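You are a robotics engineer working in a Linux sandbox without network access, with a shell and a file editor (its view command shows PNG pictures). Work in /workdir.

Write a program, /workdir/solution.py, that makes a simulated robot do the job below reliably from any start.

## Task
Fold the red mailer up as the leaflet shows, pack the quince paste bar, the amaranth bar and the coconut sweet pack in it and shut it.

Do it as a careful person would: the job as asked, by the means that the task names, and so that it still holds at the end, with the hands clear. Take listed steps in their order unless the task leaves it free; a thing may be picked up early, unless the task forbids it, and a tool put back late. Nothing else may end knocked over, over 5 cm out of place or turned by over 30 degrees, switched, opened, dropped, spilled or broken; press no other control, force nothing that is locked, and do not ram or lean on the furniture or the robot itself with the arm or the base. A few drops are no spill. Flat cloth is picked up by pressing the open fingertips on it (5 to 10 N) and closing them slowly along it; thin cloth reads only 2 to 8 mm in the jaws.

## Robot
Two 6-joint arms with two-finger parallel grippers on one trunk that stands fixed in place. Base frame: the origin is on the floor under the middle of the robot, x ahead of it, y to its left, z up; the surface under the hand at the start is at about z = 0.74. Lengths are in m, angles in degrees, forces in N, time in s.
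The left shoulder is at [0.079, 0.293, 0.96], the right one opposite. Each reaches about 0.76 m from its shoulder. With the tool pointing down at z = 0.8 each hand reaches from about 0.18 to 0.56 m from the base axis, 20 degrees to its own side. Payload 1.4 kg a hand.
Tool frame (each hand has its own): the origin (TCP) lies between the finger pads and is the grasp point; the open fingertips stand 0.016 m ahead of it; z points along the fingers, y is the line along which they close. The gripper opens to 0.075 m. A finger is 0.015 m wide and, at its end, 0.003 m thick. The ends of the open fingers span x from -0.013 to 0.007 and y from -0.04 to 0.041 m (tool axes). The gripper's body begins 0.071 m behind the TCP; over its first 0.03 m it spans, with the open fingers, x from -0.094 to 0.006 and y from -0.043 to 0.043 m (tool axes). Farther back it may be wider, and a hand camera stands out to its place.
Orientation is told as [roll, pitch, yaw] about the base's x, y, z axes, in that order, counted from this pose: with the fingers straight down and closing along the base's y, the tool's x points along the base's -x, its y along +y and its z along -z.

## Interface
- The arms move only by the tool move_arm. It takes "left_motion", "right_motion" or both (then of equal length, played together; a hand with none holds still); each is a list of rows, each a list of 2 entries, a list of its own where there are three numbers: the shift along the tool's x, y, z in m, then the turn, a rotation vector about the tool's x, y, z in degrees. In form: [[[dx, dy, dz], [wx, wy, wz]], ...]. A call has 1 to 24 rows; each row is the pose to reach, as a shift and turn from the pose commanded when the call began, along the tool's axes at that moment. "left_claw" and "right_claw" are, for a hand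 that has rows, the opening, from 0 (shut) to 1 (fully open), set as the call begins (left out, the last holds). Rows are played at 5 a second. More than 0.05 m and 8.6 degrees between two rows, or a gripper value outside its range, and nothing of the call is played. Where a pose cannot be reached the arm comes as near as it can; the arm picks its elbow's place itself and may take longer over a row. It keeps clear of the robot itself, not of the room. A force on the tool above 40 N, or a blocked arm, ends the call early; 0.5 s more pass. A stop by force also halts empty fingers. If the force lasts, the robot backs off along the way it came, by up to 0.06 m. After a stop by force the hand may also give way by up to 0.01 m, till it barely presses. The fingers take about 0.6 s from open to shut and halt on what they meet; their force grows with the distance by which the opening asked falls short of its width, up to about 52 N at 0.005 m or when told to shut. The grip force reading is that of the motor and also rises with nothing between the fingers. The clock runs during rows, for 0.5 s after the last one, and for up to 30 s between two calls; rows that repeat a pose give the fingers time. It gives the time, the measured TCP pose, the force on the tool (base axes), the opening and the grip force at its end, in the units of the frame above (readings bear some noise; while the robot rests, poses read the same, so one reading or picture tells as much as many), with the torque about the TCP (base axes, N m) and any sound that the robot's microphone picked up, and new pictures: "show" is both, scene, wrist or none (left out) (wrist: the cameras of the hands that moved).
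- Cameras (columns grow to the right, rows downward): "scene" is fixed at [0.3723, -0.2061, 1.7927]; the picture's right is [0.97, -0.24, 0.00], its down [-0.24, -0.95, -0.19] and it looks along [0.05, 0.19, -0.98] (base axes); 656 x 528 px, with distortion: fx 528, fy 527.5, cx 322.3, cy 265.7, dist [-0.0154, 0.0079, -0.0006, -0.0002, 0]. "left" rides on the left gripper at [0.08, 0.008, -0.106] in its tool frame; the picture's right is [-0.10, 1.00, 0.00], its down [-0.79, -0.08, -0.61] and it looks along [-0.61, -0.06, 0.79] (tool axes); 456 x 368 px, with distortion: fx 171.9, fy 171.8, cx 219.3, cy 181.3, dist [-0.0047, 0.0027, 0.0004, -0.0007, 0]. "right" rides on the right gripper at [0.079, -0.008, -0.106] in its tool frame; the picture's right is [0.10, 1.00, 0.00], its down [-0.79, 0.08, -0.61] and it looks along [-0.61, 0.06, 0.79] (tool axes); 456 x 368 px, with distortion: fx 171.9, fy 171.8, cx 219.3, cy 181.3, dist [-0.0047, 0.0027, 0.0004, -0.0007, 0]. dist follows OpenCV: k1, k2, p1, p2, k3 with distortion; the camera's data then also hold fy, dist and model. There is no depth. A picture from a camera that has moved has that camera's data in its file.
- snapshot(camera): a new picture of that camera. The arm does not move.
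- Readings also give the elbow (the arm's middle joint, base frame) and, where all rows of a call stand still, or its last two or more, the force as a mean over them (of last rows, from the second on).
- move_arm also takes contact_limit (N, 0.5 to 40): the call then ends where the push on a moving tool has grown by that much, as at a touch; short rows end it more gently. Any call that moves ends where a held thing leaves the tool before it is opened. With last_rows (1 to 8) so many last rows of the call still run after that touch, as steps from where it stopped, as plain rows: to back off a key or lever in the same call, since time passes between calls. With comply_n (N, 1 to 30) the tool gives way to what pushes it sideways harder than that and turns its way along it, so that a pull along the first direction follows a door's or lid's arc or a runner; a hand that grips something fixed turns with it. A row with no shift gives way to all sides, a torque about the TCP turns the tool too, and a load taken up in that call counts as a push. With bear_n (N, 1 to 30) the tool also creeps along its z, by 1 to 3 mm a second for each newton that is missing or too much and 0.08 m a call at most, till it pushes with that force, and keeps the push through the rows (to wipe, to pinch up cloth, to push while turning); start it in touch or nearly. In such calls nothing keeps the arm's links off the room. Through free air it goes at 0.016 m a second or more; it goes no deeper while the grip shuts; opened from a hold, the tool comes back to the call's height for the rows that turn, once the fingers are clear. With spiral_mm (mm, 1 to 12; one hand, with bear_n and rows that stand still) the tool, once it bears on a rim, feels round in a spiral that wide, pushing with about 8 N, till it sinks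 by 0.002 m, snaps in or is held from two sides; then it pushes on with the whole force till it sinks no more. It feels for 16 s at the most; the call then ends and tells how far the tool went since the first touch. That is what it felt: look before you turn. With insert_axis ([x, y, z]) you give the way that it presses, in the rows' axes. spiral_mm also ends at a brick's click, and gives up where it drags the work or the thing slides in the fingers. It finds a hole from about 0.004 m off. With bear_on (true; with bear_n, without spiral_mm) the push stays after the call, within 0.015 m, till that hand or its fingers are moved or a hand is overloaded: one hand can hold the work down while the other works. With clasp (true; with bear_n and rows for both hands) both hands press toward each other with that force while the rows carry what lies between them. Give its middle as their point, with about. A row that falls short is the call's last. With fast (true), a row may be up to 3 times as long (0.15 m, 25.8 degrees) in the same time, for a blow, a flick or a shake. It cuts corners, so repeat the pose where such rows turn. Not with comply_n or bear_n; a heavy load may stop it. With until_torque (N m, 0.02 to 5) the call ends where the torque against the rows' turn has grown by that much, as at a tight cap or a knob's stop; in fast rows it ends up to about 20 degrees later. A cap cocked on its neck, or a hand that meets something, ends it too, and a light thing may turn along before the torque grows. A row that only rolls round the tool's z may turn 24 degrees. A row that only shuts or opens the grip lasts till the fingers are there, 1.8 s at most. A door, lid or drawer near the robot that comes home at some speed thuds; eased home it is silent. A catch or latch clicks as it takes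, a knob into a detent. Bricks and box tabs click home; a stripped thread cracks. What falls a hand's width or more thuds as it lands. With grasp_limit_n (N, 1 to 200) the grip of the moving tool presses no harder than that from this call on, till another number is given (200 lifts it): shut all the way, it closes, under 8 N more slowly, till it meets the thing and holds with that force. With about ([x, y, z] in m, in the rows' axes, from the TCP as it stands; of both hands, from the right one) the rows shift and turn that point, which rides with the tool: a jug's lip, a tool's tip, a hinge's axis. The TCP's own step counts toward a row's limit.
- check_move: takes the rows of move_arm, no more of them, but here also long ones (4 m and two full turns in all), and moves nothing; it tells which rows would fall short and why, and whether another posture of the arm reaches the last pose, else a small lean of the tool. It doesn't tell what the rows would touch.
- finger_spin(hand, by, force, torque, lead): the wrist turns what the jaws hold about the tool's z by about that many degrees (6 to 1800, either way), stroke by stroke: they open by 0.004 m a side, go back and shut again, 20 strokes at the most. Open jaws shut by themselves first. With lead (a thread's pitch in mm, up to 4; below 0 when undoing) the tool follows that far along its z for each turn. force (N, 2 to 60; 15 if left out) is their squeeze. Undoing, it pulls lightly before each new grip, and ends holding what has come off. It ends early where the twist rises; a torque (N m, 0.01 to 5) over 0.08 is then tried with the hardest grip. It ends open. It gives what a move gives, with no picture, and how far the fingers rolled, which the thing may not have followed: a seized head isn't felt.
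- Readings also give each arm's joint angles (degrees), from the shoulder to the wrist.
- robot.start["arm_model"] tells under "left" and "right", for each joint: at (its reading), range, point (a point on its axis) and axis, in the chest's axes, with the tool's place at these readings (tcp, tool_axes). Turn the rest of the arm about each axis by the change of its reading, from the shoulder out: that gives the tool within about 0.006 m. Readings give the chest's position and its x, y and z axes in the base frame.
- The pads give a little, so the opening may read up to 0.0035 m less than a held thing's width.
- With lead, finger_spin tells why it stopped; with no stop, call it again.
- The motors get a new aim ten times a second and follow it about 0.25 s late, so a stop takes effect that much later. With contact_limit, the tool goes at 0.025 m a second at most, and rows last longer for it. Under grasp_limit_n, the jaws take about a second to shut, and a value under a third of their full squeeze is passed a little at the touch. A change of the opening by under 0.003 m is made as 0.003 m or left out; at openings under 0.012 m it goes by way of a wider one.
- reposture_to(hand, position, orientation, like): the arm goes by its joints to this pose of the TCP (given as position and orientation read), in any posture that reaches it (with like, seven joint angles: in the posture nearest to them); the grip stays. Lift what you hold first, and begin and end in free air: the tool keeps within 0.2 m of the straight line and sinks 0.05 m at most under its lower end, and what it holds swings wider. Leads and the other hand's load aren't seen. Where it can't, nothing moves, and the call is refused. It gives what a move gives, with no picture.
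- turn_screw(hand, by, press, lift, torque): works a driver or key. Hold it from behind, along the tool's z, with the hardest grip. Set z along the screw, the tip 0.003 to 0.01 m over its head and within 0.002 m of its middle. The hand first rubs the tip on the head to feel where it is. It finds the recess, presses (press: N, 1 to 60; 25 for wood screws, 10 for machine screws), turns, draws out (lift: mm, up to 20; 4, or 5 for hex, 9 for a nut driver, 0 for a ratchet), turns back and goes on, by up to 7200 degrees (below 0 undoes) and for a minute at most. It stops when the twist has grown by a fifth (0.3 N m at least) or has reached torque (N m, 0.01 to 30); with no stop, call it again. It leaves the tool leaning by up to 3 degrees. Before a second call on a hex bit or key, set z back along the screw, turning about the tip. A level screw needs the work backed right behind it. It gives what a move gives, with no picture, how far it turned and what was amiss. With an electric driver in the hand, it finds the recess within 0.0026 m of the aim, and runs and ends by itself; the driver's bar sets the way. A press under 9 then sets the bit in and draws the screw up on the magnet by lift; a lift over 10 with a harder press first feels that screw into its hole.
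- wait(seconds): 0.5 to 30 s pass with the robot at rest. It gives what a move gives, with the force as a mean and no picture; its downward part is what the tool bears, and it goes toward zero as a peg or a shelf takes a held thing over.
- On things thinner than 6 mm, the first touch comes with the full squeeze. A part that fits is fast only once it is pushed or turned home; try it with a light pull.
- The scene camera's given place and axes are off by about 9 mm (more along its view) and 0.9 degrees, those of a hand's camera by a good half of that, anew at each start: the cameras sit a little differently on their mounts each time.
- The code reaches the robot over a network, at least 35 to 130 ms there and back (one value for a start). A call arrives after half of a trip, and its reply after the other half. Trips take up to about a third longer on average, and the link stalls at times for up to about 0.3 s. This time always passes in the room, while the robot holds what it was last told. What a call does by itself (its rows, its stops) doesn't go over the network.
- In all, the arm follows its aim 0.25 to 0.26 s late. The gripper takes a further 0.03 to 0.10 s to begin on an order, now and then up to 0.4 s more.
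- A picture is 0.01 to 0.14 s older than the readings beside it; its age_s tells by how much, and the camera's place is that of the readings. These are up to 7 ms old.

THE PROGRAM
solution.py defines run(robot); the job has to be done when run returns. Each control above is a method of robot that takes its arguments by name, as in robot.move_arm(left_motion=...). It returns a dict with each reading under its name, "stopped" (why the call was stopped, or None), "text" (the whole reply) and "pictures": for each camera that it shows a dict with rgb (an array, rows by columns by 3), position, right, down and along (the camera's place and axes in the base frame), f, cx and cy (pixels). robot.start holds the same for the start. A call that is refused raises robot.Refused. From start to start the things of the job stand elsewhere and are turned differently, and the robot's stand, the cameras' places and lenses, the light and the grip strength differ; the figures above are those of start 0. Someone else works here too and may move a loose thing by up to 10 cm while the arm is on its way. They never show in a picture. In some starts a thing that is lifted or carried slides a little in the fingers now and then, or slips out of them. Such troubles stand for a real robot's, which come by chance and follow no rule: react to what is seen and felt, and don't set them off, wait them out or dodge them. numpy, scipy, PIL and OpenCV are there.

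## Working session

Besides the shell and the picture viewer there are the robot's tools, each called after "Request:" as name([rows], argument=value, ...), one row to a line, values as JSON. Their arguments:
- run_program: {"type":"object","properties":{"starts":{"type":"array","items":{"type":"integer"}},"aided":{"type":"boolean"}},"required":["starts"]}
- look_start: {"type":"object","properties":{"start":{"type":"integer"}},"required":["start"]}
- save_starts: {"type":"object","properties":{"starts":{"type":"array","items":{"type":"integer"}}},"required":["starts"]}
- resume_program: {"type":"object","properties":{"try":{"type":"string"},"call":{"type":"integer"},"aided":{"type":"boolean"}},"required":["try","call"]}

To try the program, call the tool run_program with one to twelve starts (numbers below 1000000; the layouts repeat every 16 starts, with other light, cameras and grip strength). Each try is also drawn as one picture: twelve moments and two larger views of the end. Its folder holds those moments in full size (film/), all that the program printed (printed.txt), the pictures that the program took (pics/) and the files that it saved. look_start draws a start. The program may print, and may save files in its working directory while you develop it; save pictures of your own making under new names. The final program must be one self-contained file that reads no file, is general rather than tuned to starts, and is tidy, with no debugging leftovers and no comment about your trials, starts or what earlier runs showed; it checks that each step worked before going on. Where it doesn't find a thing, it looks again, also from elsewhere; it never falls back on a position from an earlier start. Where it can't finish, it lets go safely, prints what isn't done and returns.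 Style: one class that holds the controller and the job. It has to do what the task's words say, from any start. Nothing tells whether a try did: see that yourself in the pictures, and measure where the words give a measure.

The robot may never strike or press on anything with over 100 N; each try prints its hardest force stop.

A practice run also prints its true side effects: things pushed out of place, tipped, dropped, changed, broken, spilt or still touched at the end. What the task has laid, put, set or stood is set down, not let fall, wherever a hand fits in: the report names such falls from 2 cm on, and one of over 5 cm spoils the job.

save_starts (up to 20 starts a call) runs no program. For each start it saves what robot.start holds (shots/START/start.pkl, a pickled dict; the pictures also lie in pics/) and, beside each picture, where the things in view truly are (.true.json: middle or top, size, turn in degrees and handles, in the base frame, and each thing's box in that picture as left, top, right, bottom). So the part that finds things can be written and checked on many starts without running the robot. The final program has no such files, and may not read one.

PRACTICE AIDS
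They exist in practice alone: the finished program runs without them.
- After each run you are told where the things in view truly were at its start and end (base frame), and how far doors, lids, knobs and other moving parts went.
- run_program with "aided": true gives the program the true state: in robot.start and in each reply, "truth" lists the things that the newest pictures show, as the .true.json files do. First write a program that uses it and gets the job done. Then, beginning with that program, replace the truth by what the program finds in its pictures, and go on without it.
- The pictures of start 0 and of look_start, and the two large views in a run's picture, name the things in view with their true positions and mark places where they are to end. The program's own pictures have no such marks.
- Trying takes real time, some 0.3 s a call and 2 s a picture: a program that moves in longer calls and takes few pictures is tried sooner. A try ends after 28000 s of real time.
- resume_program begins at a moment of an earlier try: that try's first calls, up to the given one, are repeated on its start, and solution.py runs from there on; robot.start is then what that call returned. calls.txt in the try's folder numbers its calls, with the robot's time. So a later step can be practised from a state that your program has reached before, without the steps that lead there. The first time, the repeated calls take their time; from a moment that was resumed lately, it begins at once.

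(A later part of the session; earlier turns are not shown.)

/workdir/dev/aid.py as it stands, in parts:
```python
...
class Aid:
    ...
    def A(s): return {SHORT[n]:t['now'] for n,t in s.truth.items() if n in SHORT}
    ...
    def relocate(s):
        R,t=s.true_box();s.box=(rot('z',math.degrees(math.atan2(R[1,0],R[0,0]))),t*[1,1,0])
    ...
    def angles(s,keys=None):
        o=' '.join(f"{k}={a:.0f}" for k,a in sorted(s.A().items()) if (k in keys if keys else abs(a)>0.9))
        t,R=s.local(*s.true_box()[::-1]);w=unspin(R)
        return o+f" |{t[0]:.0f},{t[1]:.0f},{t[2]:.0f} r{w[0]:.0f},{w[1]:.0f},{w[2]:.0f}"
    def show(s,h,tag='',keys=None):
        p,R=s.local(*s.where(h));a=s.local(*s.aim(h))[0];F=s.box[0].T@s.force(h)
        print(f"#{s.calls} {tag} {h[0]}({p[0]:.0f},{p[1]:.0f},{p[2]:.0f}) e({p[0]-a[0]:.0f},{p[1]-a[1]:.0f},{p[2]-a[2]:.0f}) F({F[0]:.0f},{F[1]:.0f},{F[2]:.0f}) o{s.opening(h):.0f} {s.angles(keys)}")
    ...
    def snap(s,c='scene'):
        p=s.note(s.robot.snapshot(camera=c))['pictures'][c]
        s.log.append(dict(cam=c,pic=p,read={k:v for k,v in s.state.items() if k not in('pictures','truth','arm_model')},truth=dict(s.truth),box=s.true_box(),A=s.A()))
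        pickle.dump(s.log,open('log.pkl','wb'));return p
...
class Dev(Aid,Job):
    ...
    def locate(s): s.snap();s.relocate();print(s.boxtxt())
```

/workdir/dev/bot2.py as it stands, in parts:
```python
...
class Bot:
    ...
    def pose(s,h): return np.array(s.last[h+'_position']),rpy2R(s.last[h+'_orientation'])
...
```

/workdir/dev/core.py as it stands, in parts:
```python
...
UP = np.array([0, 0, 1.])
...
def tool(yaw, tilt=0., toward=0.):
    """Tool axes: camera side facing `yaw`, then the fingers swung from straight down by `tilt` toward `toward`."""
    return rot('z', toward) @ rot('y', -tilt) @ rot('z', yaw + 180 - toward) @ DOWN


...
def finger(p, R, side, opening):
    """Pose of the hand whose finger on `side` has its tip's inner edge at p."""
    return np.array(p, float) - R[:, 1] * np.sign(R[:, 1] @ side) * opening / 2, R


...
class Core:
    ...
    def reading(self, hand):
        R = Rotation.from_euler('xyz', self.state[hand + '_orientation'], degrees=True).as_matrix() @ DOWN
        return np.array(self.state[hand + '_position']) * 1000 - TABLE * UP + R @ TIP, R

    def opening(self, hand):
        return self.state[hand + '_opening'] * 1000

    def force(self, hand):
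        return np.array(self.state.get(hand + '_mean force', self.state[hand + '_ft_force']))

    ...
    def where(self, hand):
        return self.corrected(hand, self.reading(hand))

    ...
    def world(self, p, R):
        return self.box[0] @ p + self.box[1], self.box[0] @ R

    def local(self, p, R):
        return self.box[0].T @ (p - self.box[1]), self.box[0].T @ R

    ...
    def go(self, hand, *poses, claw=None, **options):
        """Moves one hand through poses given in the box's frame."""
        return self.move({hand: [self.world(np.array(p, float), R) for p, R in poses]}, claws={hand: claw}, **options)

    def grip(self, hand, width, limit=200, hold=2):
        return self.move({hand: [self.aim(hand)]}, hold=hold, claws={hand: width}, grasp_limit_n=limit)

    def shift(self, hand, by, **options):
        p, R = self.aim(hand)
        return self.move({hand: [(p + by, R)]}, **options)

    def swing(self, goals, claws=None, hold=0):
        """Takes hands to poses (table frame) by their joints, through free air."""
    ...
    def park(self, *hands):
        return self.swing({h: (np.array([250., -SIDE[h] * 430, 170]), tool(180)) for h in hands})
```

Request:
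resume_program(try="019_start12", call=49, aided=true)

```text
start 12: the program ran to its end; ended at 77 s after 11 calls; force stops 0; side effects: none; picture: runs/021_start12/film.png
truly, at the start (base frame, m): red mailer middle [0.386, 0.015, 0.741], turned -84.0 degrees; quince paste bar middle [0.333, 0.281, 0.75], turned -149.0 degrees; red mailer inside top [0.39, 0.016, 0.743], turned -84.0 degrees; amaranth bar middle [0.581, 0.278, 0.749], turned 22.0 degrees; coconut sweet pack middle [0.531, -0.208, 0.749], turned -17.0 degrees; red mailer right front ear middle [0.314, -0.115, 0.741], turned to -0.0 degrees (shut 90.0, open 0.0); red mailer right outer wall middle [0.401, -0.112, 0.741], turned to -0.0 degrees (shut 90.0, open 0.0); red mailer right wall top middle [0.404, -0.144, 0.741], turned to 0.0 degrees (shut 90.0, open 0.0); red mailer right inner wall middle [0.408, -0.175, 0.741], turned to 0.0 degrees (shut 90.0, open 0.0); red mailer front wall middle [0.299, 0.005, 0.741], turned to 0.0 degrees (shut 90.0, open 0.0); red mailer right back ear middle [0.486, -0.096, 0.741], turned to 0.0 degrees (shut 90.0, open 0.0); red mailer left front ear middle [0.287, 0.126, 0.741], turned to -0.0 degrees (shut 90.0, open 0.0); red mailer left inner wall middle [0.365, 0.206, 0.741], turned to 0.0 degrees (shut 90.0, open 0.0); red mailer left wall top middle [0.369, 0.174, 0.741], turned to 0.0 degrees (shut 90.0, open 0.0); red mailer left outer wall middle [0.372, 0.142, 0.741], turned to -0.0 degrees (shut 90.0, open 0.0); red mailer back wall middle [0.474, 0.025, 0.741], turned to -0.0 degrees (shut 90.0, open 0.0)
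truly, at the end (base frame, m): red mailer middle [0.384, -0.065, 0.742], turned -8.0 degrees; quince paste bar middle [0.333, 0.281, 0.75], turned -149.0 degrees; red mailer inside top [0.384, -0.061, 0.743], turned -8.0 degrees; amaranth bar middle [0.581, 0.278, 0.749], turned 22.0 degrees; coconut sweet pack middle [0.558, -0.218, 0.749], turned -44.0 degrees; red mailer front wall middle [0.372, -0.152, 0.743], turned to 3.8 degrees (shut 90.0, open 0.0); red mailer right front ear middle [0.492, -0.167, 0.743], turned to 0.2 degrees (shut 90.0, open 0.0); red mailer right outer wall middle [0.51, -0.082, 0.742], turned to 0.1 degrees (shut 90.0, open 0.0); red mailer left front ear middle [0.252, -0.134, 0.743], turned to 0.3 degrees (shut 90.0, open 0.0); red mailer right wall top middle [0.542, -0.087, 0.742], turned to 0.3 degrees (shut 90.0, open 0.0); red mailer back wall middle [0.396, 0.023, 0.742], turned to -0.2 degrees (shut 90.0, open 0.0); red mailer left outer wall middle [0.258, -0.047, 0.742], turned to 0.1 degrees (shut 90.0, open 0.0); red mailer right inner wall middle [0.574, -0.091, 0.742], turned to 0.2 degrees (shut 90.0, open 0.0); red mailer right back ear middle [0.516, 0.005, 0.742], turned to 0.2 degrees (shut 90.0, open 0.0); red mailer left wall top middle [0.226, -0.043, 0.742], turned to -0.0 degrees (shut 90.0, open 0.0); red mailer left back ear middle [0.276, 0.038, 0.742], turned to 0.2 degrees (shut 90.0, open 0.0)
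truly, parts that move: red mailer right front ear turns from 90 (shut) to 0 (open) degrees: -0 at the start, -0 to 0.2 on the way, 0.2 at the end; red mailer right outer wall turns from 90 (shut) to 0 (open) degrees: -0 at the start, -0 to 0.2 on the way, 0.1 at the end; red mailer right wall top turns from 90 (shut) to 0 (open) degrees: 0 at the start, 0 to 0.3 on the way, 0.3 at the end; red mailer right inner wall turns from 90 (shut) to 0 (open) degrees: 0 at the start, 0 to 0.2 on the way, 0.2 at the end; red mailer front wall turns from 90 (shut) to 0 (open) degrees: 0 at the start, 0 to 3.8 on the way, 3.8 at the end; red mailer right back ear turns from 90 (shut) to 0 (open) degrees: 0 at the start, 0 to 0.2 on the way, 0.2 at the end; red mailer left front ear turns from 90 (shut) to 0 (open) degrees: -0 at the start, -0 to 0.3 on the way, 0.3 at the end; red mailer left inner wall turns from 90 (shut) to 0 (open) degrees: 0 at the start, 0 to 0 on the way, 0 at the end
#4 hover r(22,-85,11) e(2,-1,2) F(-1,-0,1) o75 F=0 |0,0,1 r0,-0,0
#5 press r(19,-86,-5) e(-1,-2,14) F(2,-4,29) o74 F=0 |0,0,0 r0,0,0
#6 shut r(19,-87,-5) e(-1,-4,14) F(3,-6,28) o60 F=0 |-0,-1,1 r0,0,-0
22.5 [0.58, -0.08, -0.05]
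#7 roll22 r(21,-90,9) e(1,-6,16) F(1,1,22) o52 F=2 |-1,-1,1 r0,0,0
0.1 [0.47, -0.06, 0.03]
#8 roll37 r(19,-87,17) e(-1,-7,17) F(1,4,18) o52 F=2 |-2,-3,1 r0,0,0
0.0 [0.33, -0.07, -0.03]
#11 free r(23,-84,51) e(3,-3,1) F(5,5,-2) o75 F=4 |-2,-2,1 r0,-0,0
```

```bash
cd /workdir; cat > solution.py <<'E'
import sys,time
sys.path.insert(0,'/workdir/dev')
from aid import *
K=['F']
def run(robot):
    b=Dev(robot);b.park('left');h='right';u=30
    def P(t,v=-48,z=3,op=75,yaw=180): return finger([u,v,z],tool(yaw,t,-90),[0,1,0],op)
    def say(t):
        p,R=b.local(*b.where(h));o=b.opening(h);y=R[:,1]*np.sign(R[1,1]);a,c=p+y*o/2,p-y*o/2
        print(f"{t:.0f} tilt {math.degrees(math.asin(-R[1,2])):.1f} in({a[1]:.1f},{a[2]:.1f}) out({c[1]:.1f},{c[2]:.1f}) o{o:.1f} g{b.state[h+'_grip_force']:.0f} F{b.box[0].T@b.force(h)} T{b.state[h+'_wrist_torque'][0]} flap {b.A()['F']}")
    b.swing({h:b.world(*P(-4,-46,50))},{h:75});b.go(h,P(-4,-46,10),hold=2)
    b.go(h,P(-4,-46,-18),step=10,hold=1);say(0)
    b.go(h,P(-4,-52,-18,62),claw=0,hold=2,grasp_limit_n=18);say(0)
    for t in np.arange(0,37,3):
        b.go(h,P(t,-55,-19-t*.1,60));say(t)
        if b.opening(h)<40: break
    b.grip(h,75);b.shift(h,50*UP);b.snap();b.show(h,'free',K)
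E
```

```text
(no output)
```

Request:
resume_program(try="019_start12", call=49, aided=true)

```text
start 12: the program ran to its end; ended at 84 s after 18 calls; force stops 0; side effects: none; picture: runs/022_start12/film.png
truly, at the start (base frame, m): red mailer middle [0.386, 0.015, 0.741], turned -84.0 degrees; quince paste bar middle [0.333, 0.281, 0.75], turned -149.0 degrees; red mailer inside top [0.39, 0.016, 0.743], turned -84.0 degrees; amaranth bar middle [0.581, 0.278, 0.749], turned 22.0 degrees; coconut sweet pack middle [0.531, -0.208, 0.749], turned -17.0 degrees; red mailer right front ear middle [0.314, -0.115, 0.741], turned to -0.0 degrees (shut 90.0, open 0.0); red mailer right outer wall middle [0.401, -0.112, 0.741], turned to -0.0 degrees (shut 90.0, open 0.0); red mailer right wall top middle [0.404, -0.144, 0.741], turned to 0.0 degrees (shut 90.0, open 0.0); red mailer right inner wall middle [0.408, -0.175, 0.741], turned to 0.0 degrees (shut 90.0, open 0.0); red mailer front wall middle [0.299, 0.005, 0.741], turned to 0.0 degrees (shut 90.0, open 0.0); red mailer right back ear middle [0.486, -0.096, 0.741], turned to 0.0 degrees (shut 90.0, open 0.0); red mailer left front ear middle [0.287, 0.126, 0.741], turned to -0.0 degrees (shut 90.0, open 0.0); red mailer left inner wall middle [0.365, 0.206, 0.741], turned to 0.0 degrees (shut 90.0, open 0.0); red mailer left wall top middle [0.369, 0.174, 0.741], turned to 0.0 degrees (shut 90.0, open 0.0); red mailer left outer wall middle [0.372, 0.142, 0.741], turned to -0.0 degrees (shut 90.0, open 0.0); red mailer back wall middle [0.474, 0.025, 0.741], turned to -0.0 degrees (shut 90.0, open 0.0)
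truly, at the end (base frame, m): red mailer middle [0.384, -0.072, 0.742], turned -10.0 degrees; quince paste bar middle [0.333, 0.281, 0.75], turned -149.0 degrees; red mailer inside top [0.384, -0.068, 0.743], turned -10.0 degrees; amaranth bar middle [0.581, 0.278, 0.749], turned 22.0 degrees; coconut sweet pack middle [0.558, -0.218, 0.749], turned -44.0 degrees; red mailer front wall middle [0.369, -0.159, 0.744], turned to 5.2 degrees (shut 90.0, open 0.0); red mailer right front ear middle [0.489, -0.178, 0.744], turned to 0.2 degrees (shut 90.0, open 0.0); red mailer right outer wall middle [0.509, -0.093, 0.742], turned to 0.1 degrees (shut 90.0, open 0.0); red mailer right wall top middle [0.541, -0.099, 0.742], turned to 0.3 degrees (shut 90.0, open 0.0); red mailer left front ear middle [0.25, -0.137, 0.744], turned to 0.3 degrees (shut 90.0, open 0.0); red mailer back wall middle [0.398, 0.015, 0.742], turned to -0.2 degrees (shut 90.0, open 0.0); red mailer right inner wall middle [0.573, -0.104, 0.742], turned to 0.2 degrees (shut 90.0, open 0.0); red mailer left outer wall middle [0.258, -0.051, 0.742], turned to 0.2 degrees (shut 90.0, open 0.0); red mailer right back ear middle [0.517, -0.007, 0.742], turned to 0.2 degrees (shut 90.0, open 0.0); red mailer left wall top middle [0.226, -0.046, 0.742], turned to -0.0 degrees (shut 90.0, open 0.0); red mailer left back ear middle [0.279, 0.033, 0.742], turned to 0.2 degrees (shut 90.0, open 0.0)
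truly, parts that move: red mailer right front ear turns from 90 (shut) to 0 (open) degrees: -0 at the start, -0 to 0.2 on the way, 0.2 at the end; red mailer right outer wall turns from 90 (shut) to 0 (open) degrees: -0 at the start, -0 to 0.2 on the way, 0.1 at the end; red mailer right wall top turns from 90 (shut) to 0 (open) degrees: 0 at the start, 0 to 0.3 on the way, 0.3 at the end; red mailer right inner wall turns from 90 (shut) to 0 (open) degrees: 0 at the start, 0 to 0.2 on the way, 0.2 at the end; red mailer front wall turns from 90 (shut) to 0 (open) degrees: 0 at the start, 0 to 24.2 on the way, 5.2 at the end; red mailer right back ear turns from 90 (shut) to 0 (open) degrees: 0 at the start, 0 to 0.2 on the way, 0.2 at the end; red mailer left front ear turns from 90 (shut) to 0 (open) degrees: -0 at the start, -0 to 0.3 on the way, 0.3 at the end; red mailer left inner wall turns from 90 (shut) to 0 (open) degrees: 0 at the start, 0 to 0 on the way, 0 at the end
0 tilt -2.7 in(-50.3,-4.6) out(-124.7,-8.1) o74.5 g0 F[ 1.5  0.1 30.2] T-1.25 flap 0.0
0 tilt -2.2 in(-62.1,-4.6) out(-119.5,-6.8) o57.5 g14 F[ 1.6 -5.7 29.8] T0.01 flap 0.2
0 tilt 0.4 in(-62.6,-3.9) out(-119.8,-3.5) o57.2 g16 F[ 2.1 -8.  28.7] T0.74 flap 2.6
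3 tilt 3.6 in(-62.8,-4.2) out(-119.8,-0.6) o57.2 g15 F[ 2.8 -6.1 28.9] T0.73 flap 5.8
6 tilt 6.8 in(-62.8,-3.8) out(-119.4,2.9) o57.0 g14 F[ 2.5 -5.5 26.9] T0.74 flap 9.1
9 tilt 10.0 in(-63.0,-3.8) out(-119.1,6.1) o57.0 g16 F[ 2.9 -4.3 26.9] T0.75 flap 12.3
12 tilt 12.8 in(-63.4,-3.7) out(-118.7,8.9) o56.7 g15 F[ 2.  -3.8 26.6] T0.81 flap 15.1
15 tilt 16.3 in(-63.5,-3.5) out(-118.0,12.4) o56.7 g16 F[ 1.6 -2.6 27.4] T0.83 flap 18.6
18 tilt 19.8 in(-65.3,-3.3) out(-117.1,15.3) o55.1 g14 F[ 4.1  0.3 24.9] T0.69 flap 21.5
21 tilt 22.6 in(-65.4,-3.0) out(-116.3,18.2) o55.1 g14 F[ 2.9  0.1 25.2] T0.75 flap 24.2
    > stopped in row 1 (right hand): the held thing left the tool; the commanded pose is now the measured one
24 tilt 25.9 in(-77.0,3.1) out(-102.0,15.2) o27.8 g0 F[3.1 3.5 2.6] T0.04 flap 5.2
#18 free r(29,-91,55) e(1,-1,-4) F(3,2,-2) o75 F=5 |-1,-9,1 r0,-0,-1
```

```bash
cd /workdir
cat > solution.py <<'E'
import sys,time
sys.path.insert(0,'/workdir/dev')
from aid import *
def run(robot):
    b=Dev(robot)
    for h,k,edge,s in (('right','F',-117,-1),('left','T',284,1)):
        u=30
        def P(t,v,z=3,op=75): return finger([u,edge-s*v,z],tool(180,t,90*s),[0,-s,0],op)
        def say(t):
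            p,R=b.local(*b.where(h));o=b.opening(h);y=R[:,1]*np.sign(R[1,1])*-s;a,c=p+y*o/2,p-y*o/2
            print(f"{t:.0f} tilt {math.degrees(math.asin(s*R[1,2])):.1f} in({a[1]:.1f},{a[2]:.1f}) out({c[1]:.1f},{c[2]:.1f}) o{o:.1f} g{b.state[h+'_grip_force']:.0f} F{b.box[0].T@b.force(h)} T{b.state[h+'_wrist_torque'][0]} flap {b.angles([k])}")
        b.swing({h:b.world(*P(-1,71,50))},{h:75});b.go(h,P(-1,71,8),hold=2)
        b.go(h,P(-1,71,-18),step=10,hold=1);say(0)
        b.go(h,P(-1,85,-18,70),claw=0,hold=3,grasp_limit_n=14);say(0)
        for t in (10,20,30,38):
            b.go(h,P(t,85+t*.2,-19-t*.1,68));say(t)
            if b.opening(h)<40: break
        b.go(h,P(t,71,12,75),claw=75,grasp_limit_n=200);b.shift(h,60*UP);b.park(h);b.locate();print(b.angles())
E
```

```text
(no output)
```

Request:
resume_program(try="019_start12", call=49, aided=true)

```text
start 12: the program ran to its end; ended at 87 s after 23 calls; force stops 0; side effects: none; picture: runs/023_start12/film.png
truly, at the start (base frame, m): red mailer middle [0.386, 0.015, 0.741], turned -84.0 degrees; quince paste bar middle [0.333, 0.281, 0.75], turned -149.0 degrees; red mailer inside top [0.39, 0.016, 0.743], turned -84.0 degrees; amaranth bar middle [0.581, 0.278, 0.749], turned 22.0 degrees; coconut sweet pack middle [0.531, -0.208, 0.749], turned -17.0 degrees; red mailer right front ear middle [0.314, -0.115, 0.741], turned to -0.0 degrees (shut 90.0, open 0.0); red mailer right outer wall middle [0.401, -0.112, 0.741], turned to -0.0 degrees (shut 90.0, open 0.0); red mailer right wall top middle [0.404, -0.144, 0.741], turned to 0.0 degrees (shut 90.0, open 0.0); red mailer right inner wall middle [0.408, -0.175, 0.741], turned to 0.0 degrees (shut 90.0, open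 0.0); red mailer front wall middle [0.299, 0.005, 0.741], turned to 0.0 degrees (shut 90.0, open 0.0); red mailer right back ear middle [0.486, -0.096, 0.741], turned to 0.0 degrees (shut 90.0, open 0.0); red mailer left front ear middle [0.287, 0.126, 0.741], turned to -0.0 degrees (shut 90.0, open 0.0); red mailer left inner wall middle [0.365, 0.206, 0.741], turned to 0.0 degrees (shut 90.0, open 0.0); red mailer left wall top middle [0.369, 0.174, 0.741], turned to 0.0 degrees (shut 90.0, open 0.0); red mailer left outer wall middle [0.372, 0.142, 0.741], turned to -0.0 degrees (shut 90.0, open 0.0); red mailer back wall middle [0.474, 0.025, 0.741], turned to -0.0 degrees (shut 90.0, open 0.0)
truly, at the end (base frame, m): red mailer middle [0.385, -0.063, 0.742], turned -8.0 degrees; quince paste bar middle [0.333, 0.281, 0.75], turned -149.0 degrees; red mailer inside top [0.385, -0.059, 0.743], turned -8.0 degrees; amaranth bar middle [0.581, 0.278, 0.749], turned 22.0 degrees; coconut sweet pack middle [0.558, -0.218, 0.749], turned -44.0 degrees; red mailer tuck flap middle [0.422, 0.191, 0.746], turned to 11.2 degrees (shut 90.0, open 0.0); red mailer left front ear middle [0.252, -0.131, 0.743], turned to 0.3 degrees (shut 90.0, open 0.0); red mailer front wall middle [0.372, -0.15, 0.743], turned to 3.5 degrees (shut 90.0, open 0.0); red mailer left lid wing middle [0.303, 0.126, 0.742], turned to 0.1 degrees (shut 90.0, open 0.0); red mailer lid middle [0.41, 0.109, 0.742], turned to -0.0 degrees (shut 90.0, open 0.0); red mailer right front ear middle [0.492, -0.167, 0.743], turned to 0.2 degrees (shut 90.0, open 0.0); red mailer left outer wall middle [0.259, -0.045, 0.742], turned to 0.0 degrees (shut 90.0, open 0.0); red mailer left back ear middle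 [0.278, 0.04, 0.742], turned to 0.2 degrees (shut 90.0, open 0.0); red mailer left wall top middle [0.227, -0.04, 0.742], turned to -0.0 degrees (shut 90.0, open 0.0); red mailer left inner wall middle [0.195, -0.035, 0.742], turned to -0.0 degrees (shut 90.0, open 0.0)
truly, parts that move: red mailer right front ear turns from 90 (shut) to 0 (open) degrees: -0 at the start, -0 to 0.2 on the way, 0.2 at the end; red mailer right outer wall turns from 90 (shut) to 0 (open) degrees: -0 at the start, -0 to 0.1 on the way, 0 at the end; red mailer right wall top turns from 90 (shut) to 0 (open) degrees: 0 at the start, 0 to 0.3 on the way, 0.3 at the end; red mailer right inner wall turns from 90 (shut) to 0 (open) degrees: 0 at the start, 0 to 0.2 on the way, 0.2 at the end; red mailer front wall turns from 90 (shut) to 0 (open) degrees: 0 at the start, 0 to 17 on the way, 3.5 at the end; red mailer right back ear turns from 90 (shut) to 0 (open) degrees: 0 at the start, 0 to 0.3 on the way, 0.3 at the end; red mailer left front ear turns from 90 (shut) to 0 (open) degrees: -0 at the start, -0 to 0.3 on the way, 0.3 at the end; red mailer left inner wall turns from 90 (shut) to 0 (open) degrees: 0 at the start, 0 to 0 on the way, -0 at the end
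0 tilt -1.4 in(-47.5,-3.7) out(-121.7,-5.5) o74.2 g0 F[ 1.9 -4.8 27.9] T0.65 flap F=0 |0,0,0 r0,-0,-0
0 tilt 1.4 in(-46.1,-4.2) out(-114.0,-2.6) o68.0 g14 F[ 3.9 -9.8 30.2] T0.81 flap F=3 |-0,0,0 r0,-0,0
10 tilt 13.0 in(-46.1,-3.5) out(-111.9,11.6) o67.5 g10 F[ 3.4 -5.8 27.7] T0.83 flap F=17 |-0,0,0 r0,-0,0
20 tilt 22.1 in(-46.7,-1.8) out(-90.9,16.2) o47.8 g0 F[ 5.5  2.8 21.1] T0.21 flap F=4 |-0,0,0 r0,-0,0
30 tilt 31.9 in(-50.4,0.8) out(-74.7,15.9) o28.6 g0 F[-0.2  0.8 13.2] T0.01 flap F=4 |-0,-0,-0 r-0,-0,0
box 386,-64 yaw -8.3
F=4 |0,0,1 r-0,-0,-0
0 tilt -1.8 in(212.1,-3.1) out(286.8,-5.5) o74.8 g0 F[-0.6  3.7 20.6] T-0.55 flap T=1 |-0,-0,1 r-0,0,-0
0 tilt 0.5 in(209.4,-3.4) out(278.3,-2.8) o68.9 g13 F[ 3.3  8.6 24.2] T-0.81 flap T=4 |-1,-0,1 r-0,0,-0
10 tilt 12.9 in(209.8,-3.0) out(275.6,12.0) o67.5 g14 F[ 3.8  5.2 24.3] T-0.84 flap T=21 |-1,-0,1 r-0,0,-0
20 tilt 23.0 in(214.8,-2.0) out(257.3,16.0) o46.2 g0 F[ 1.7  0.4 17.4] T-0.3 flap T=11 |-1,0,1 r-0,0,-0
30 tilt 32.4 in(217.4,-0.2) out(241.5,15.1) o28.6 g0 F[-1.8  1.   9.9] T-0.12 flap T=11 |-1,2,1 r-0,0,-0
box 385,-63 yaw -8.5
F=4 T=11 |0,0,0 r0,0,-0
```

```bash
cd /workdir; sed -i 's/grasp_limit_n=14/grasp_limit_n=28/; s/for t in (10,20,30,38)/for t in (8,14,20,28,38)/' solution.py
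```

```text
(no output)
```

Request:
resume_program(try="019_start12", call=49, aided=true)

```text
start 12: the program ran to its end; ended at 84 s after 19 calls; force stops 0; side effects: none; picture: runs/024_start12/film.png
truly, at the start (base frame, m): red mailer middle [0.386, 0.015, 0.741], turned -84.0 degrees; quince paste bar middle [0.333, 0.281, 0.75], turned -149.0 degrees; red mailer inside top [0.39, 0.016, 0.743], turned -84.0 degrees; amaranth bar middle [0.581, 0.278, 0.749], turned 22.0 degrees; coconut sweet pack middle [0.531, -0.208, 0.749], turned -17.0 degrees; red mailer right front ear middle [0.314, -0.115, 0.741], turned to -0.0 degrees (shut 90.0, open 0.0); red mailer right outer wall middle [0.401, -0.112, 0.741], turned to -0.0 degrees (shut 90.0, open 0.0); red mailer right wall top middle [0.404, -0.144, 0.741], turned to 0.0 degrees (shut 90.0, open 0.0); red mailer right inner wall middle [0.408, -0.175, 0.741], turned to 0.0 degrees (shut 90.0, open 0.0); red mailer front wall middle [0.299, 0.005, 0.741], turned to 0.0 degrees (shut 90.0, open 0.0); red mailer right back ear middle [0.486, -0.096, 0.741], turned to 0.0 degrees (shut 90.0, open 0.0); red mailer left front ear middle [0.287, 0.126, 0.741], turned to -0.0 degrees (shut 90.0, open 0.0); red mailer left inner wall middle [0.365, 0.206, 0.741], turned to 0.0 degrees (shut 90.0, open 0.0); red mailer left wall top middle [0.369, 0.174, 0.741], turned to 0.0 degrees (shut 90.0, open 0.0); red mailer left outer wall middle [0.372, 0.142, 0.741], turned to -0.0 degrees (shut 90.0, open 0.0); red mailer back wall middle [0.474, 0.025, 0.741], turned to -0.0 degrees (shut 90.0, open 0.0)
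truly, at the end (base frame, m): red mailer middle [0.386, -0.062, 0.742], turned -8.0 degrees; quince paste bar middle [0.333, 0.281, 0.75], turned -149.0 degrees; red mailer inside top [0.386, -0.058, 0.743], turned -8.0 degrees; amaranth bar middle [0.581, 0.278, 0.749], turned 22.0 degrees; coconut sweet pack middle [0.558, -0.218, 0.749], turned -44.0 degrees; red mailer tuck flap middle [0.422, 0.193, 0.743], turned to 3.2 degrees (shut 90.0, open 0.0); red mailer left front ear middle [0.254, -0.131, 0.742], turned to 0.3 degrees (shut 90.0, open 0.0); red mailer left lid wing middle [0.303, 0.127, 0.742], turned to 0.4 degrees (shut 90.0, open 0.0); red mailer front wall middle [0.373, -0.149, 0.742], turned to 0.3 degrees (shut 90.0, open 0.0); red mailer lid middle [0.41, 0.111, 0.742], turned to 0.0 degrees (shut 90.0, open 0.0); red mailer right front ear middle [0.493, -0.165, 0.742], turned to 0.2 degrees (shut 90.0, open 0.0); red mailer left outer wall middle [0.259, -0.044, 0.742], turned to -0.0 degrees (shut 90.0, open 0.0); red mailer left back ear middle [0.278, 0.041, 0.742], turned to 0.2 degrees (shut 90.0, open 0.0); red mailer left wall top middle [0.227, -0.04, 0.742], turned to -0.0 degrees (shut 90.0, open 0.0); red mailer left inner wall middle [0.196, -0.035, 0.741], turned to -0.0 degrees (shut 90.0, open 0.0)
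truly, parts that move: red mailer right front ear turns from 90 (shut) to 0 (open) degrees: -0 at the start, -0 to 0.2 on the way, 0.2 at the end; red mailer right outer wall turns from 90 (shut) to 0 (open) degrees: -0 at the start, -0 to 0.6 on the way, 0.1 at the end; red mailer right wall top turns from 90 (shut) to 0 (open) degrees: 0 at the start, 0 to 0.3 on the way, 0.2 at the end; red mailer right inner wall turns from 90 (shut) to 0 (open) degrees: 0 at the start, 0 to 0.2 on the way, 0.2 at the end; red mailer front wall turns from 90 (shut) to 0 (open) degrees: 0 at the start, 0 to 4.2 on the way, 0.3 at the end; red mailer right back ear turns from 90 (shut) to 0 (open) degrees: 0 at the start, 0 to 0.4 on the way, 0.4 at the end; red mailer left front ear turns from 90 (shut) to 0 (open) degrees: -0 at the start, -0 to 0.3 on the way, 0.3 at the end; red mailer left inner wall turns from 90 (shut) to 0 (open) degrees: 0 at the start, 0 to 0 on the way, -0 at the end
0 tilt -1.4 in(-47.5,-3.7) out(-121.7,-5.5) o74.2 g0 F[ 1.9 -4.8 27.9] T0.65 flap F=0 |0,0,0 r0,-0,-0
0 tilt 1.6 in(-46.3,-4.5) out(-114.3,-2.6) o68.0 g25 F[  3.5 -10.3  30.2] T0.87 flap F=4 |0,-0,0 r0,-0,-0
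8 tilt 8.3 in(-54.6,-2.5) out(-79.5,1.1) o25.1 g0 F[ 2.1  0.2 22. ] T0.11 flap F=0 |0,1,1 r0,0,-0
box 386,-60 yaw -8.3
 |0,0,1 r-0,-0,-0
0 tilt -1.8 in(211.8,-3.3) out(286.2,-5.6) o74.5 g0 F[ 0.   4.  21.7] T-0.62 flap T=1 |-0,0,1 r-0,0,-0
0 tilt 0.6 in(210.5,-3.4) out(279.4,-2.7) o68.9 g26 F[ 2.   9.1 25. ] T-0.86 flap T=4 |-0,1,1 r-0,0,-0
8 tilt 7.1 in(226.5,-2.5) out(226.5,-2.5) o0.0 g10 F[ 3.6 -1.8 18. ] T-0.06 flap T=3 |0,0,1 r-0,0,0
box 385,-62 yaw -8.1
T=3 |0,0,1 r0,0,-0
```

```bash
cd /workdir; python3 - <<'E'
s=open('solution.py').read()
a=s.index("        b.swing({h");c=s.index("        b.go(h,P(t,71,12")
s=s[:a]+"""        b.swing({h:b.world(*P(-3.5,70,50))},{h:75});b.go(h,P(-3.5,70,8),hold=2)
        b.go(h,P(-3.5,70,-2),P(-3.5,86,-2),step=10,hold=1);say(0)
        b.go(h,P(-3.5,82,-17),step=10,hold=1);say(0)
        b.go(h,P(-3.5,84,-17),claw=0,hold=2,grasp_limit_n=13);say(0)
        for t in (6,14,22,30,38):
            b.go(h,P(t,86+t*.2,-18-t*.1,72));say(t)
            if b.opening(h)<40: break
"""+s[c:]
open('solution.py','w').write(s)
E
```

```text
(no output)
```

Request:
resume_program(try="019_start12", call=49, aided=true)

```text
start 12: the program ran to its end; ended at 92 s after 27 calls; force stops 0; side effects: none; picture: runs/025_start12/film.png
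truly, at the start (base frame, m): red mailer middle [0.386, 0.015, 0.741], turned -84.0 degrees; quince paste bar middle [0.333, 0.281, 0.75], turned -149.0 degrees; red mailer inside top [0.39, 0.016, 0.743], turned -84.0 degrees; amaranth bar middle [0.581, 0.278, 0.749], turned 22.0 degrees; coconut sweet pack middle [0.531, -0.208, 0.749], turned -17.0 degrees; red mailer right front ear middle [0.314, -0.115, 0.741], turned to -0.0 degrees (shut 90.0, open 0.0); red mailer right outer wall middle [0.401, -0.112, 0.741], turned to -0.0 degrees (shut 90.0, open 0.0); red mailer right wall top middle [0.404, -0.144, 0.741], turned to 0.0 degrees (shut 90.0, open 0.0); red mailer right inner wall middle [0.408, -0.175, 0.741], turned to 0.0 degrees (shut 90.0, open 0.0); red mailer front wall middle [0.299, 0.005, 0.741], turned to 0.0 degrees (shut 90.0, open 0.0); red mailer right back ear middle [0.486, -0.096, 0.741], turned to 0.0 degrees (shut 90.0, open 0.0); red mailer left front ear middle [0.287, 0.126, 0.741], turned to -0.0 degrees (shut 90.0, open 0.0); red mailer left inner wall middle [0.365, 0.206, 0.741], turned to 0.0 degrees (shut 90.0, open 0.0); red mailer left wall top middle [0.369, 0.174, 0.741], turned to 0.0 degrees (shut 90.0, open 0.0); red mailer left outer wall middle [0.372, 0.142, 0.741], turned to -0.0 degrees (shut 90.0, open 0.0); red mailer back wall middle [0.474, 0.025, 0.741], turned to -0.0 degrees (shut 90.0, open 0.0)
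truly, at the end (base frame, m): red mailer middle [0.384, -0.067, 0.742], turned -9.0 degrees; quince paste bar middle [0.333, 0.281, 0.75], turned -149.0 degrees; red mailer inside top [0.384, -0.063, 0.743], turned -9.0 degrees; amaranth bar middle [0.581, 0.278, 0.749], turned 22.0 degrees; coconut sweet pack middle [0.558, -0.218, 0.749], turned -44.0 degrees; red mailer left front ear middle [0.251, -0.134, 0.744], turned to 0.3 degrees (shut 90.0, open 0.0); red mailer tuck flap middle [0.423, 0.187, 0.746], turned to 10.6 degrees (shut 90.0, open 0.0); red mailer front wall middle [0.37, -0.153, 0.744], turned to 5.7 degrees (shut 90.0, open 0.0); red mailer left lid wing middle [0.303, 0.123, 0.742], turned to 0.1 degrees (shut 90.0, open 0.0); red mailer right front ear middle [0.49, -0.171, 0.744], turned to 0.2 degrees (shut 90.0, open 0.0); red mailer lid middle [0.41, 0.106, 0.741], turned to -0.0 degrees (shut 90.0, open 0.0); red mailer left outer wall middle [0.258, -0.048, 0.742], turned to 0.1 degrees (shut 90.0, open 0.0); red mailer left wall top middle [0.226, -0.043, 0.742], turned to -0.0 degrees (shut 90.0, open 0.0); red mailer left back ear middle [0.277, 0.037, 0.742], turned to 0.3 degrees (shut 90.0, open 0.0); red mailer left inner wall middle [0.194, -0.038, 0.742], turned to -0.0 degrees (shut 90.0, open 0.0)
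truly, parts that move: red mailer right front ear turns from 90 (shut) to 0 (open) degrees: -0 at the start, -0 to 0.2 on the way, 0.2 at the end; red mailer right outer wall turns from 90 (shut) to 0 (open) degrees: -0 at the start, -0 to 0.1 on the way, 0 at the end; red mailer right wall top turns from 90 (shut) to 0 (open) degrees: 0 at the start, 0 to 0.3 on the way, 0.3 at the end; red mailer right inner wall turns from 90 (shut) to 0 (open) degrees: 0 at the start, 0 to 0.2 on the way, 0.2 at the end; red mailer front wall turns from 90 (shut) to 0 (open) degrees: 0 at the start, 0 to 22 on the way, 5.7 at the end; red mailer right back ear turns from 90 (shut) to 0 (open) degrees: 0 at the start, 0 to 0.2 on the way, 0.2 at the end; red mailer left front ear turns from 90 (shut) to 0 (open) degrees: -0 at the start, -0 to 0.3 on the way, 0.3 at the end; red mailer left inner wall turns from 90 (shut) to 0 (open) degrees: 0 at the start, 0 to 0 on the way, -0 at the end
0 tilt -2.1 in(-38.0,0.0) out(-112.4,-2.7) o74.5 g0 F[-0.7 -2.1  5.2] T0.03 flap F=0 |-1,6,0 r0,0,0
0 tilt -1.8 in(-41.0,-4.1) out(-115.7,-6.5) o74.8 g0 F[ 2.1  0.4 29.1] T-0.87 flap F=0 |-1,6,0 r0,0,0
0 tilt -1.8 in(-42.7,-4.1) out(-112.3,-6.4) o69.7 g9 F[ 1.9 -2.9 28.4] T-0.38 flap F=0 |-1,4,0 r-0,0,0
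6 tilt 7.9 in(-41.7,-3.6) out(-110.0,5.8) o68.9 g14 F[ 4.  -5.6 25.8] T0.84 flap F=12 |-1,4,0 r0,0,-0
14 tilt 16.1 in(-41.6,-2.7) out(-106.9,16.2) o68.0 g9 F[ 3.3 -3.5 26.2] T0.84 flap F=22 |-1,4,1 r0,0,0
22 tilt 23.4 in(-46.7,-1.0) out(-84.1,15.2) o40.8 g0 F[ 1.8  1.3 18.6] T0.19 flap F=6 |-1,2,0 r0,-0,-0
30 tilt 31.3 in(-52.3,1.8) out(-70.1,12.6) o20.8 g0 F[1.6 1.6 8.5] T0.03 flap F=6 |-1,-1,0 r0,-0,-0
box 385,-65 yaw -8.7
F=6 |0,0,1 r-0,-0,-0
0 tilt -2.5 in(201.9,-0.3) out(276.9,-3.6) o75.1 g0 F[-3.  2.  3.] T0.1 flap T=0 |-0,-3,1 r-0,0,-0
0 tilt -2.4 in(205.0,-3.4) out(279.7,-6.5) o74.8 g0 F[ 1.9 -0.7 24.4] T0.85 flap T=0 |-0,-3,0 r-0,-0,-0
0 tilt -2.4 in(208.4,-3.5) out(276.6,-6.4) o68.3 g10 F[ 1.7  2.7 23.6] T0.14 flap T=0 |-0,-4,1 r-0,0,-0
6 tilt 7.2 in(207.2,-3.1) out(274.1,5.4) o67.5 g14 F[ 2.1  5.9 24.4] T-0.9 flap T=13 |-0,-4,1 r-0,0,-0
14 tilt 16.1 in(207.5,-2.7) out(271.3,15.7) o66.4 g9 F[-0.6  4.6 22. ] T-0.86 flap T=25 |-0,-4,1 r-0,0,-0
22 tilt 23.5 in(212.4,-1.4) out(249.0,14.6) o40.0 g0 F[-1.5 -2.1 14.3] T-0.25 flap T=11 |-1,-3,1 r-0,0,-0
30 tilt 31.0 in(216.0,0.7) out(235.2,12.2) o22.4 g0 F[ 5.4 -2.8  7.9] T-0.05 flap T=11 |-0,-2,1 r-0,0,-0
box 384,-67 yaw -8.7
F=6 T=11 |0,0,0 r0,0,-0
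```

```bash
cd /workdir; python3 - <<'E'
s=open('solution.py').read()
a=s.index("        b.swing({h");c=s.index("        b.go(h,P(t,71,12")
s=s[:a]+"""        b.swing({h:b.world(*P(-2,70,50))},{h:75});b.go(h,P(-2,70,8),hold=1)
        b.go(h,P(-2,70,-14),step=10,hold=1);say(0)
        b.go(h,P(-2,78,-14),claw=0,hold=2,grasp_limit_n=16);say(0)
        for t in (15,30,38):
            b.go(h,P(t,78+t*.2,-15-t*.1,72));say(t)
            if b.opening(h)<40: break
"""+s[c:]
open('solution.py','w').write(s)
E
tail -3 runs/025_start12/calls.txt | cut -c1-150
```

```text
74 90.1 s move_arm
75 91.9 s move_arm
76 92.0 s snapshot
```

Request:
resume_program(try="025_start12", call=76, aided=true)

```text
start 12: the program crashed; ended at 103 s after 9 calls; force stops 0; side effects: none; picture: runs/026_start12/film.png
truly, at the start (base frame, m): red mailer middle [0.386, 0.015, 0.741], turned -84.0 degrees; quince paste bar middle [0.333, 0.281, 0.75], turned -149.0 degrees; red mailer inside top [0.39, 0.016, 0.743], turned -84.0 degrees; amaranth bar middle [0.581, 0.278, 0.749], turned 22.0 degrees; coconut sweet pack middle [0.531, -0.208, 0.749], turned -17.0 degrees; red mailer right front ear middle [0.314, -0.115, 0.741], turned to -0.0 degrees (shut 90.0, open 0.0); red mailer right outer wall middle [0.401, -0.112, 0.741], turned to -0.0 degrees (shut 90.0, open 0.0); red mailer right wall top middle [0.404, -0.144, 0.741], turned to 0.0 degrees (shut 90.0, open 0.0); red mailer right inner wall middle [0.408, -0.175, 0.741], turned to 0.0 degrees (shut 90.0, open 0.0); red mailer front wall middle [0.299, 0.005, 0.741], turned to 0.0 degrees (shut 90.0, open 0.0); red mailer right back ear middle [0.486, -0.096, 0.741], turned to 0.0 degrees (shut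 90.0, open 0.0); red mailer left front ear middle [0.287, 0.126, 0.741], turned to -0.0 degrees (shut 90.0, open 0.0); red mailer left inner wall middle [0.365, 0.206, 0.741], turned to 0.0 degrees (shut 90.0, open 0.0); red mailer left wall top middle [0.369, 0.174, 0.741], turned to 0.0 degrees (shut 90.0, open 0.0); red mailer left outer wall middle [0.372, 0.142, 0.741], turned to -0.0 degrees (shut 90.0, open 0.0); red mailer back wall middle [0.474, 0.025, 0.741], turned to -0.0 degrees (shut 90.0, open 0.0)
truly, at the end (base frame, m): red mailer middle [0.389, -0.057, 0.742], turned -8.0 degrees; quince paste bar middle [0.333, 0.281, 0.75], turned -149.0 degrees; red mailer inside top [0.39, -0.053, 0.743], turned -8.0 degrees; amaranth bar middle [0.581, 0.278, 0.749], turned 22.0 degrees; coconut sweet pack middle [0.558, -0.218, 0.749], turned -44.0 degrees; red mailer front wall middle [0.377, -0.144, 0.746], turned to 9.0 degrees (shut 90.0, open 0.0); red mailer right front ear middle [0.497, -0.159, 0.746], turned to 0.2 degrees (shut 90.0, open 0.0); red mailer right outer wall middle [0.515, -0.074, 0.742], turned to 0.2 degrees (shut 90.0, open 0.0); red mailer left front ear middle [0.257, -0.127, 0.746], turned to 0.2 degrees (shut 90.0, open 0.0); red mailer right wall top middle [0.547, -0.079, 0.742], turned to 0.2 degrees (shut 90.0, open 0.0); red mailer back wall middle [0.401, 0.03, 0.742], turned to -0.1 degrees (shut 90.0, open 0.0); red mailer left outer wall middle [0.263, -0.04, 0.742], turned to 0.5 degrees (shut 90.0, open 0.0); red mailer right inner wall middle [0.579, -0.083, 0.742], turned to 0.2 degrees (shut 90.0, open 0.0); red mailer right back ear middle [0.521, 0.013, 0.742], turned to 0.2 degrees (shut 90.0, open 0.0);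 red mailer left wall top middle [0.231, -0.036, 0.742], turned to -0.0 degrees (shut 90.0, open 0.0); red mailer left back ear middle [0.281, 0.045, 0.742], turned to 0.2 degrees (shut 90.0, open 0.0)
truly, parts that move: red mailer right front ear turns from 90 (shut) to 0 (open) degrees: -0 at the start, -0 to 0.2 on the way, 0.2 at the end; red mailer right outer wall turns from 90 (shut) to 0 (open) degrees: -0 at the start, -0 to 0.3 on the way, 0.2 at the end; red mailer right wall top turns from 90 (shut) to 0 (open) degrees: 0 at the start, 0 to 0.3 on the way, 0.2 at the end; red mailer right inner wall turns from 90 (shut) to 0 (open) degrees: 0 at the start, 0 to 0.2 on the way, 0.2 at the end; red mailer front wall turns from 90 (shut) to 0 (open) degrees: 0 at the start, 0 to 27.4 on the way, 9 at the end; red mailer right back ear turns from 90 (shut) to 0 (open) degrees: 0 at the start, 0 to 0.2 on the way, 0.2 at the end; red mailer left front ear turns from 90 (shut) to 0 (open) degrees: -0 at the start, -0 to 0.3 on the way, 0.2 at the end; red mailer left inner wall turns from 90 (shut) to 0 (open) degrees: 0 at the start, 0 to 0 on the way, -0 at the end
0 tilt -1.9 in(-48.3,-2.4) out(-122.7,-4.8) o74.5 g0 F[-0.4 -0.4 23.4] T-0.56 flap F=6 |0,-0,0 r0,-0,-0
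0 tilt -1.9 in(-47.6,-2.6) out(-115.3,-4.8) o67.8 g15 F[ 1.6 -6.1 22.6] T0.5 flap F=6 |0,-1,0 r0,-0,-0
15 tilt 17.4 in(-54.9,-1.0) out(-111.6,16.7) o59.4 g7 F[ 3.3 -1.8 17.6] T0.48 flap F=27 |0,-1,0 r0,-0,-0
30 tilt 33.2 in(-60.0,0.9) out(-97.0,25.2) o44.3 g0 F[-2.8 -3.8  8. ] T-0.02 flap F=9 |-0,-0,1 r0,0,-0
38 tilt 38.9 in(-56.5,3.0) out(-72.9,16.2) o21.1 g0 F[-3.9 -3.8  4.7] T-0.01 flap F=9 |2,4,1 r0,-0,1
Traceback (most recent call last):
  File "solution.py", line 18, in run
    b.go(h,P(t,71,12,75),claw=75,grasp_limit_n=200);b.shift(h,60*UP);b.park(h);b.locate();print(b.angles())
                                                    ~~~~~~~^^^^^^^^^
  File "/workdir/dev/core.py", line 174, in shift
    return self.move({hand: [(p + by, R)]}, **options)
           ~~~~~~~~~^^^^^^^^^^^^^^^^^^^^^^^^^^^^^^^^^^
  File "/workdir/dev/core.py", line 161, in move
    raise Trouble(f'the {h} hand cannot reach {P[i + 1][0].round()} {q.round()}')
core.Trouble: the right hand cannot reach [ 402. -146.   95.] [ 32.  61.  51.  92. 115.  51.]
```

```bash
cd /workdir; python3 - <<'E'
s=open('solution.py').read()
a=s.index("        b.swing({h")
s=s[:a]+"""        b.swing({h:b.world(*P(-3,70,50))},{h:75})
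        for k_ in range(2):
            b.go(h,P(-3,70,8),hold=1);b.go(h,P(-3,70,-20),step=10,hold=1);say(0)
            b.go(h,P(-3,92,-20),claw=0,hold=2,grasp_limit_n=14);say(0)
            for t in (12,22,34):
                b.go(h,P(t,98+t*.4,-22-t*.25,70));say(t)
                if b.opening(h)<40: break
            b.sent[h]=b.reading(h);b.go(h,P(t/2,75,25,75),claw=75,grasp_limit_n=200);b.go(h,P(-3,70,30));print(b.angles());b.relocate()
        b.shift(h,60*UP);b.park(h);b.locate();print(b.angles())
"""
open('solution.py','w').write(s)
E
```

```text
(no output)
```

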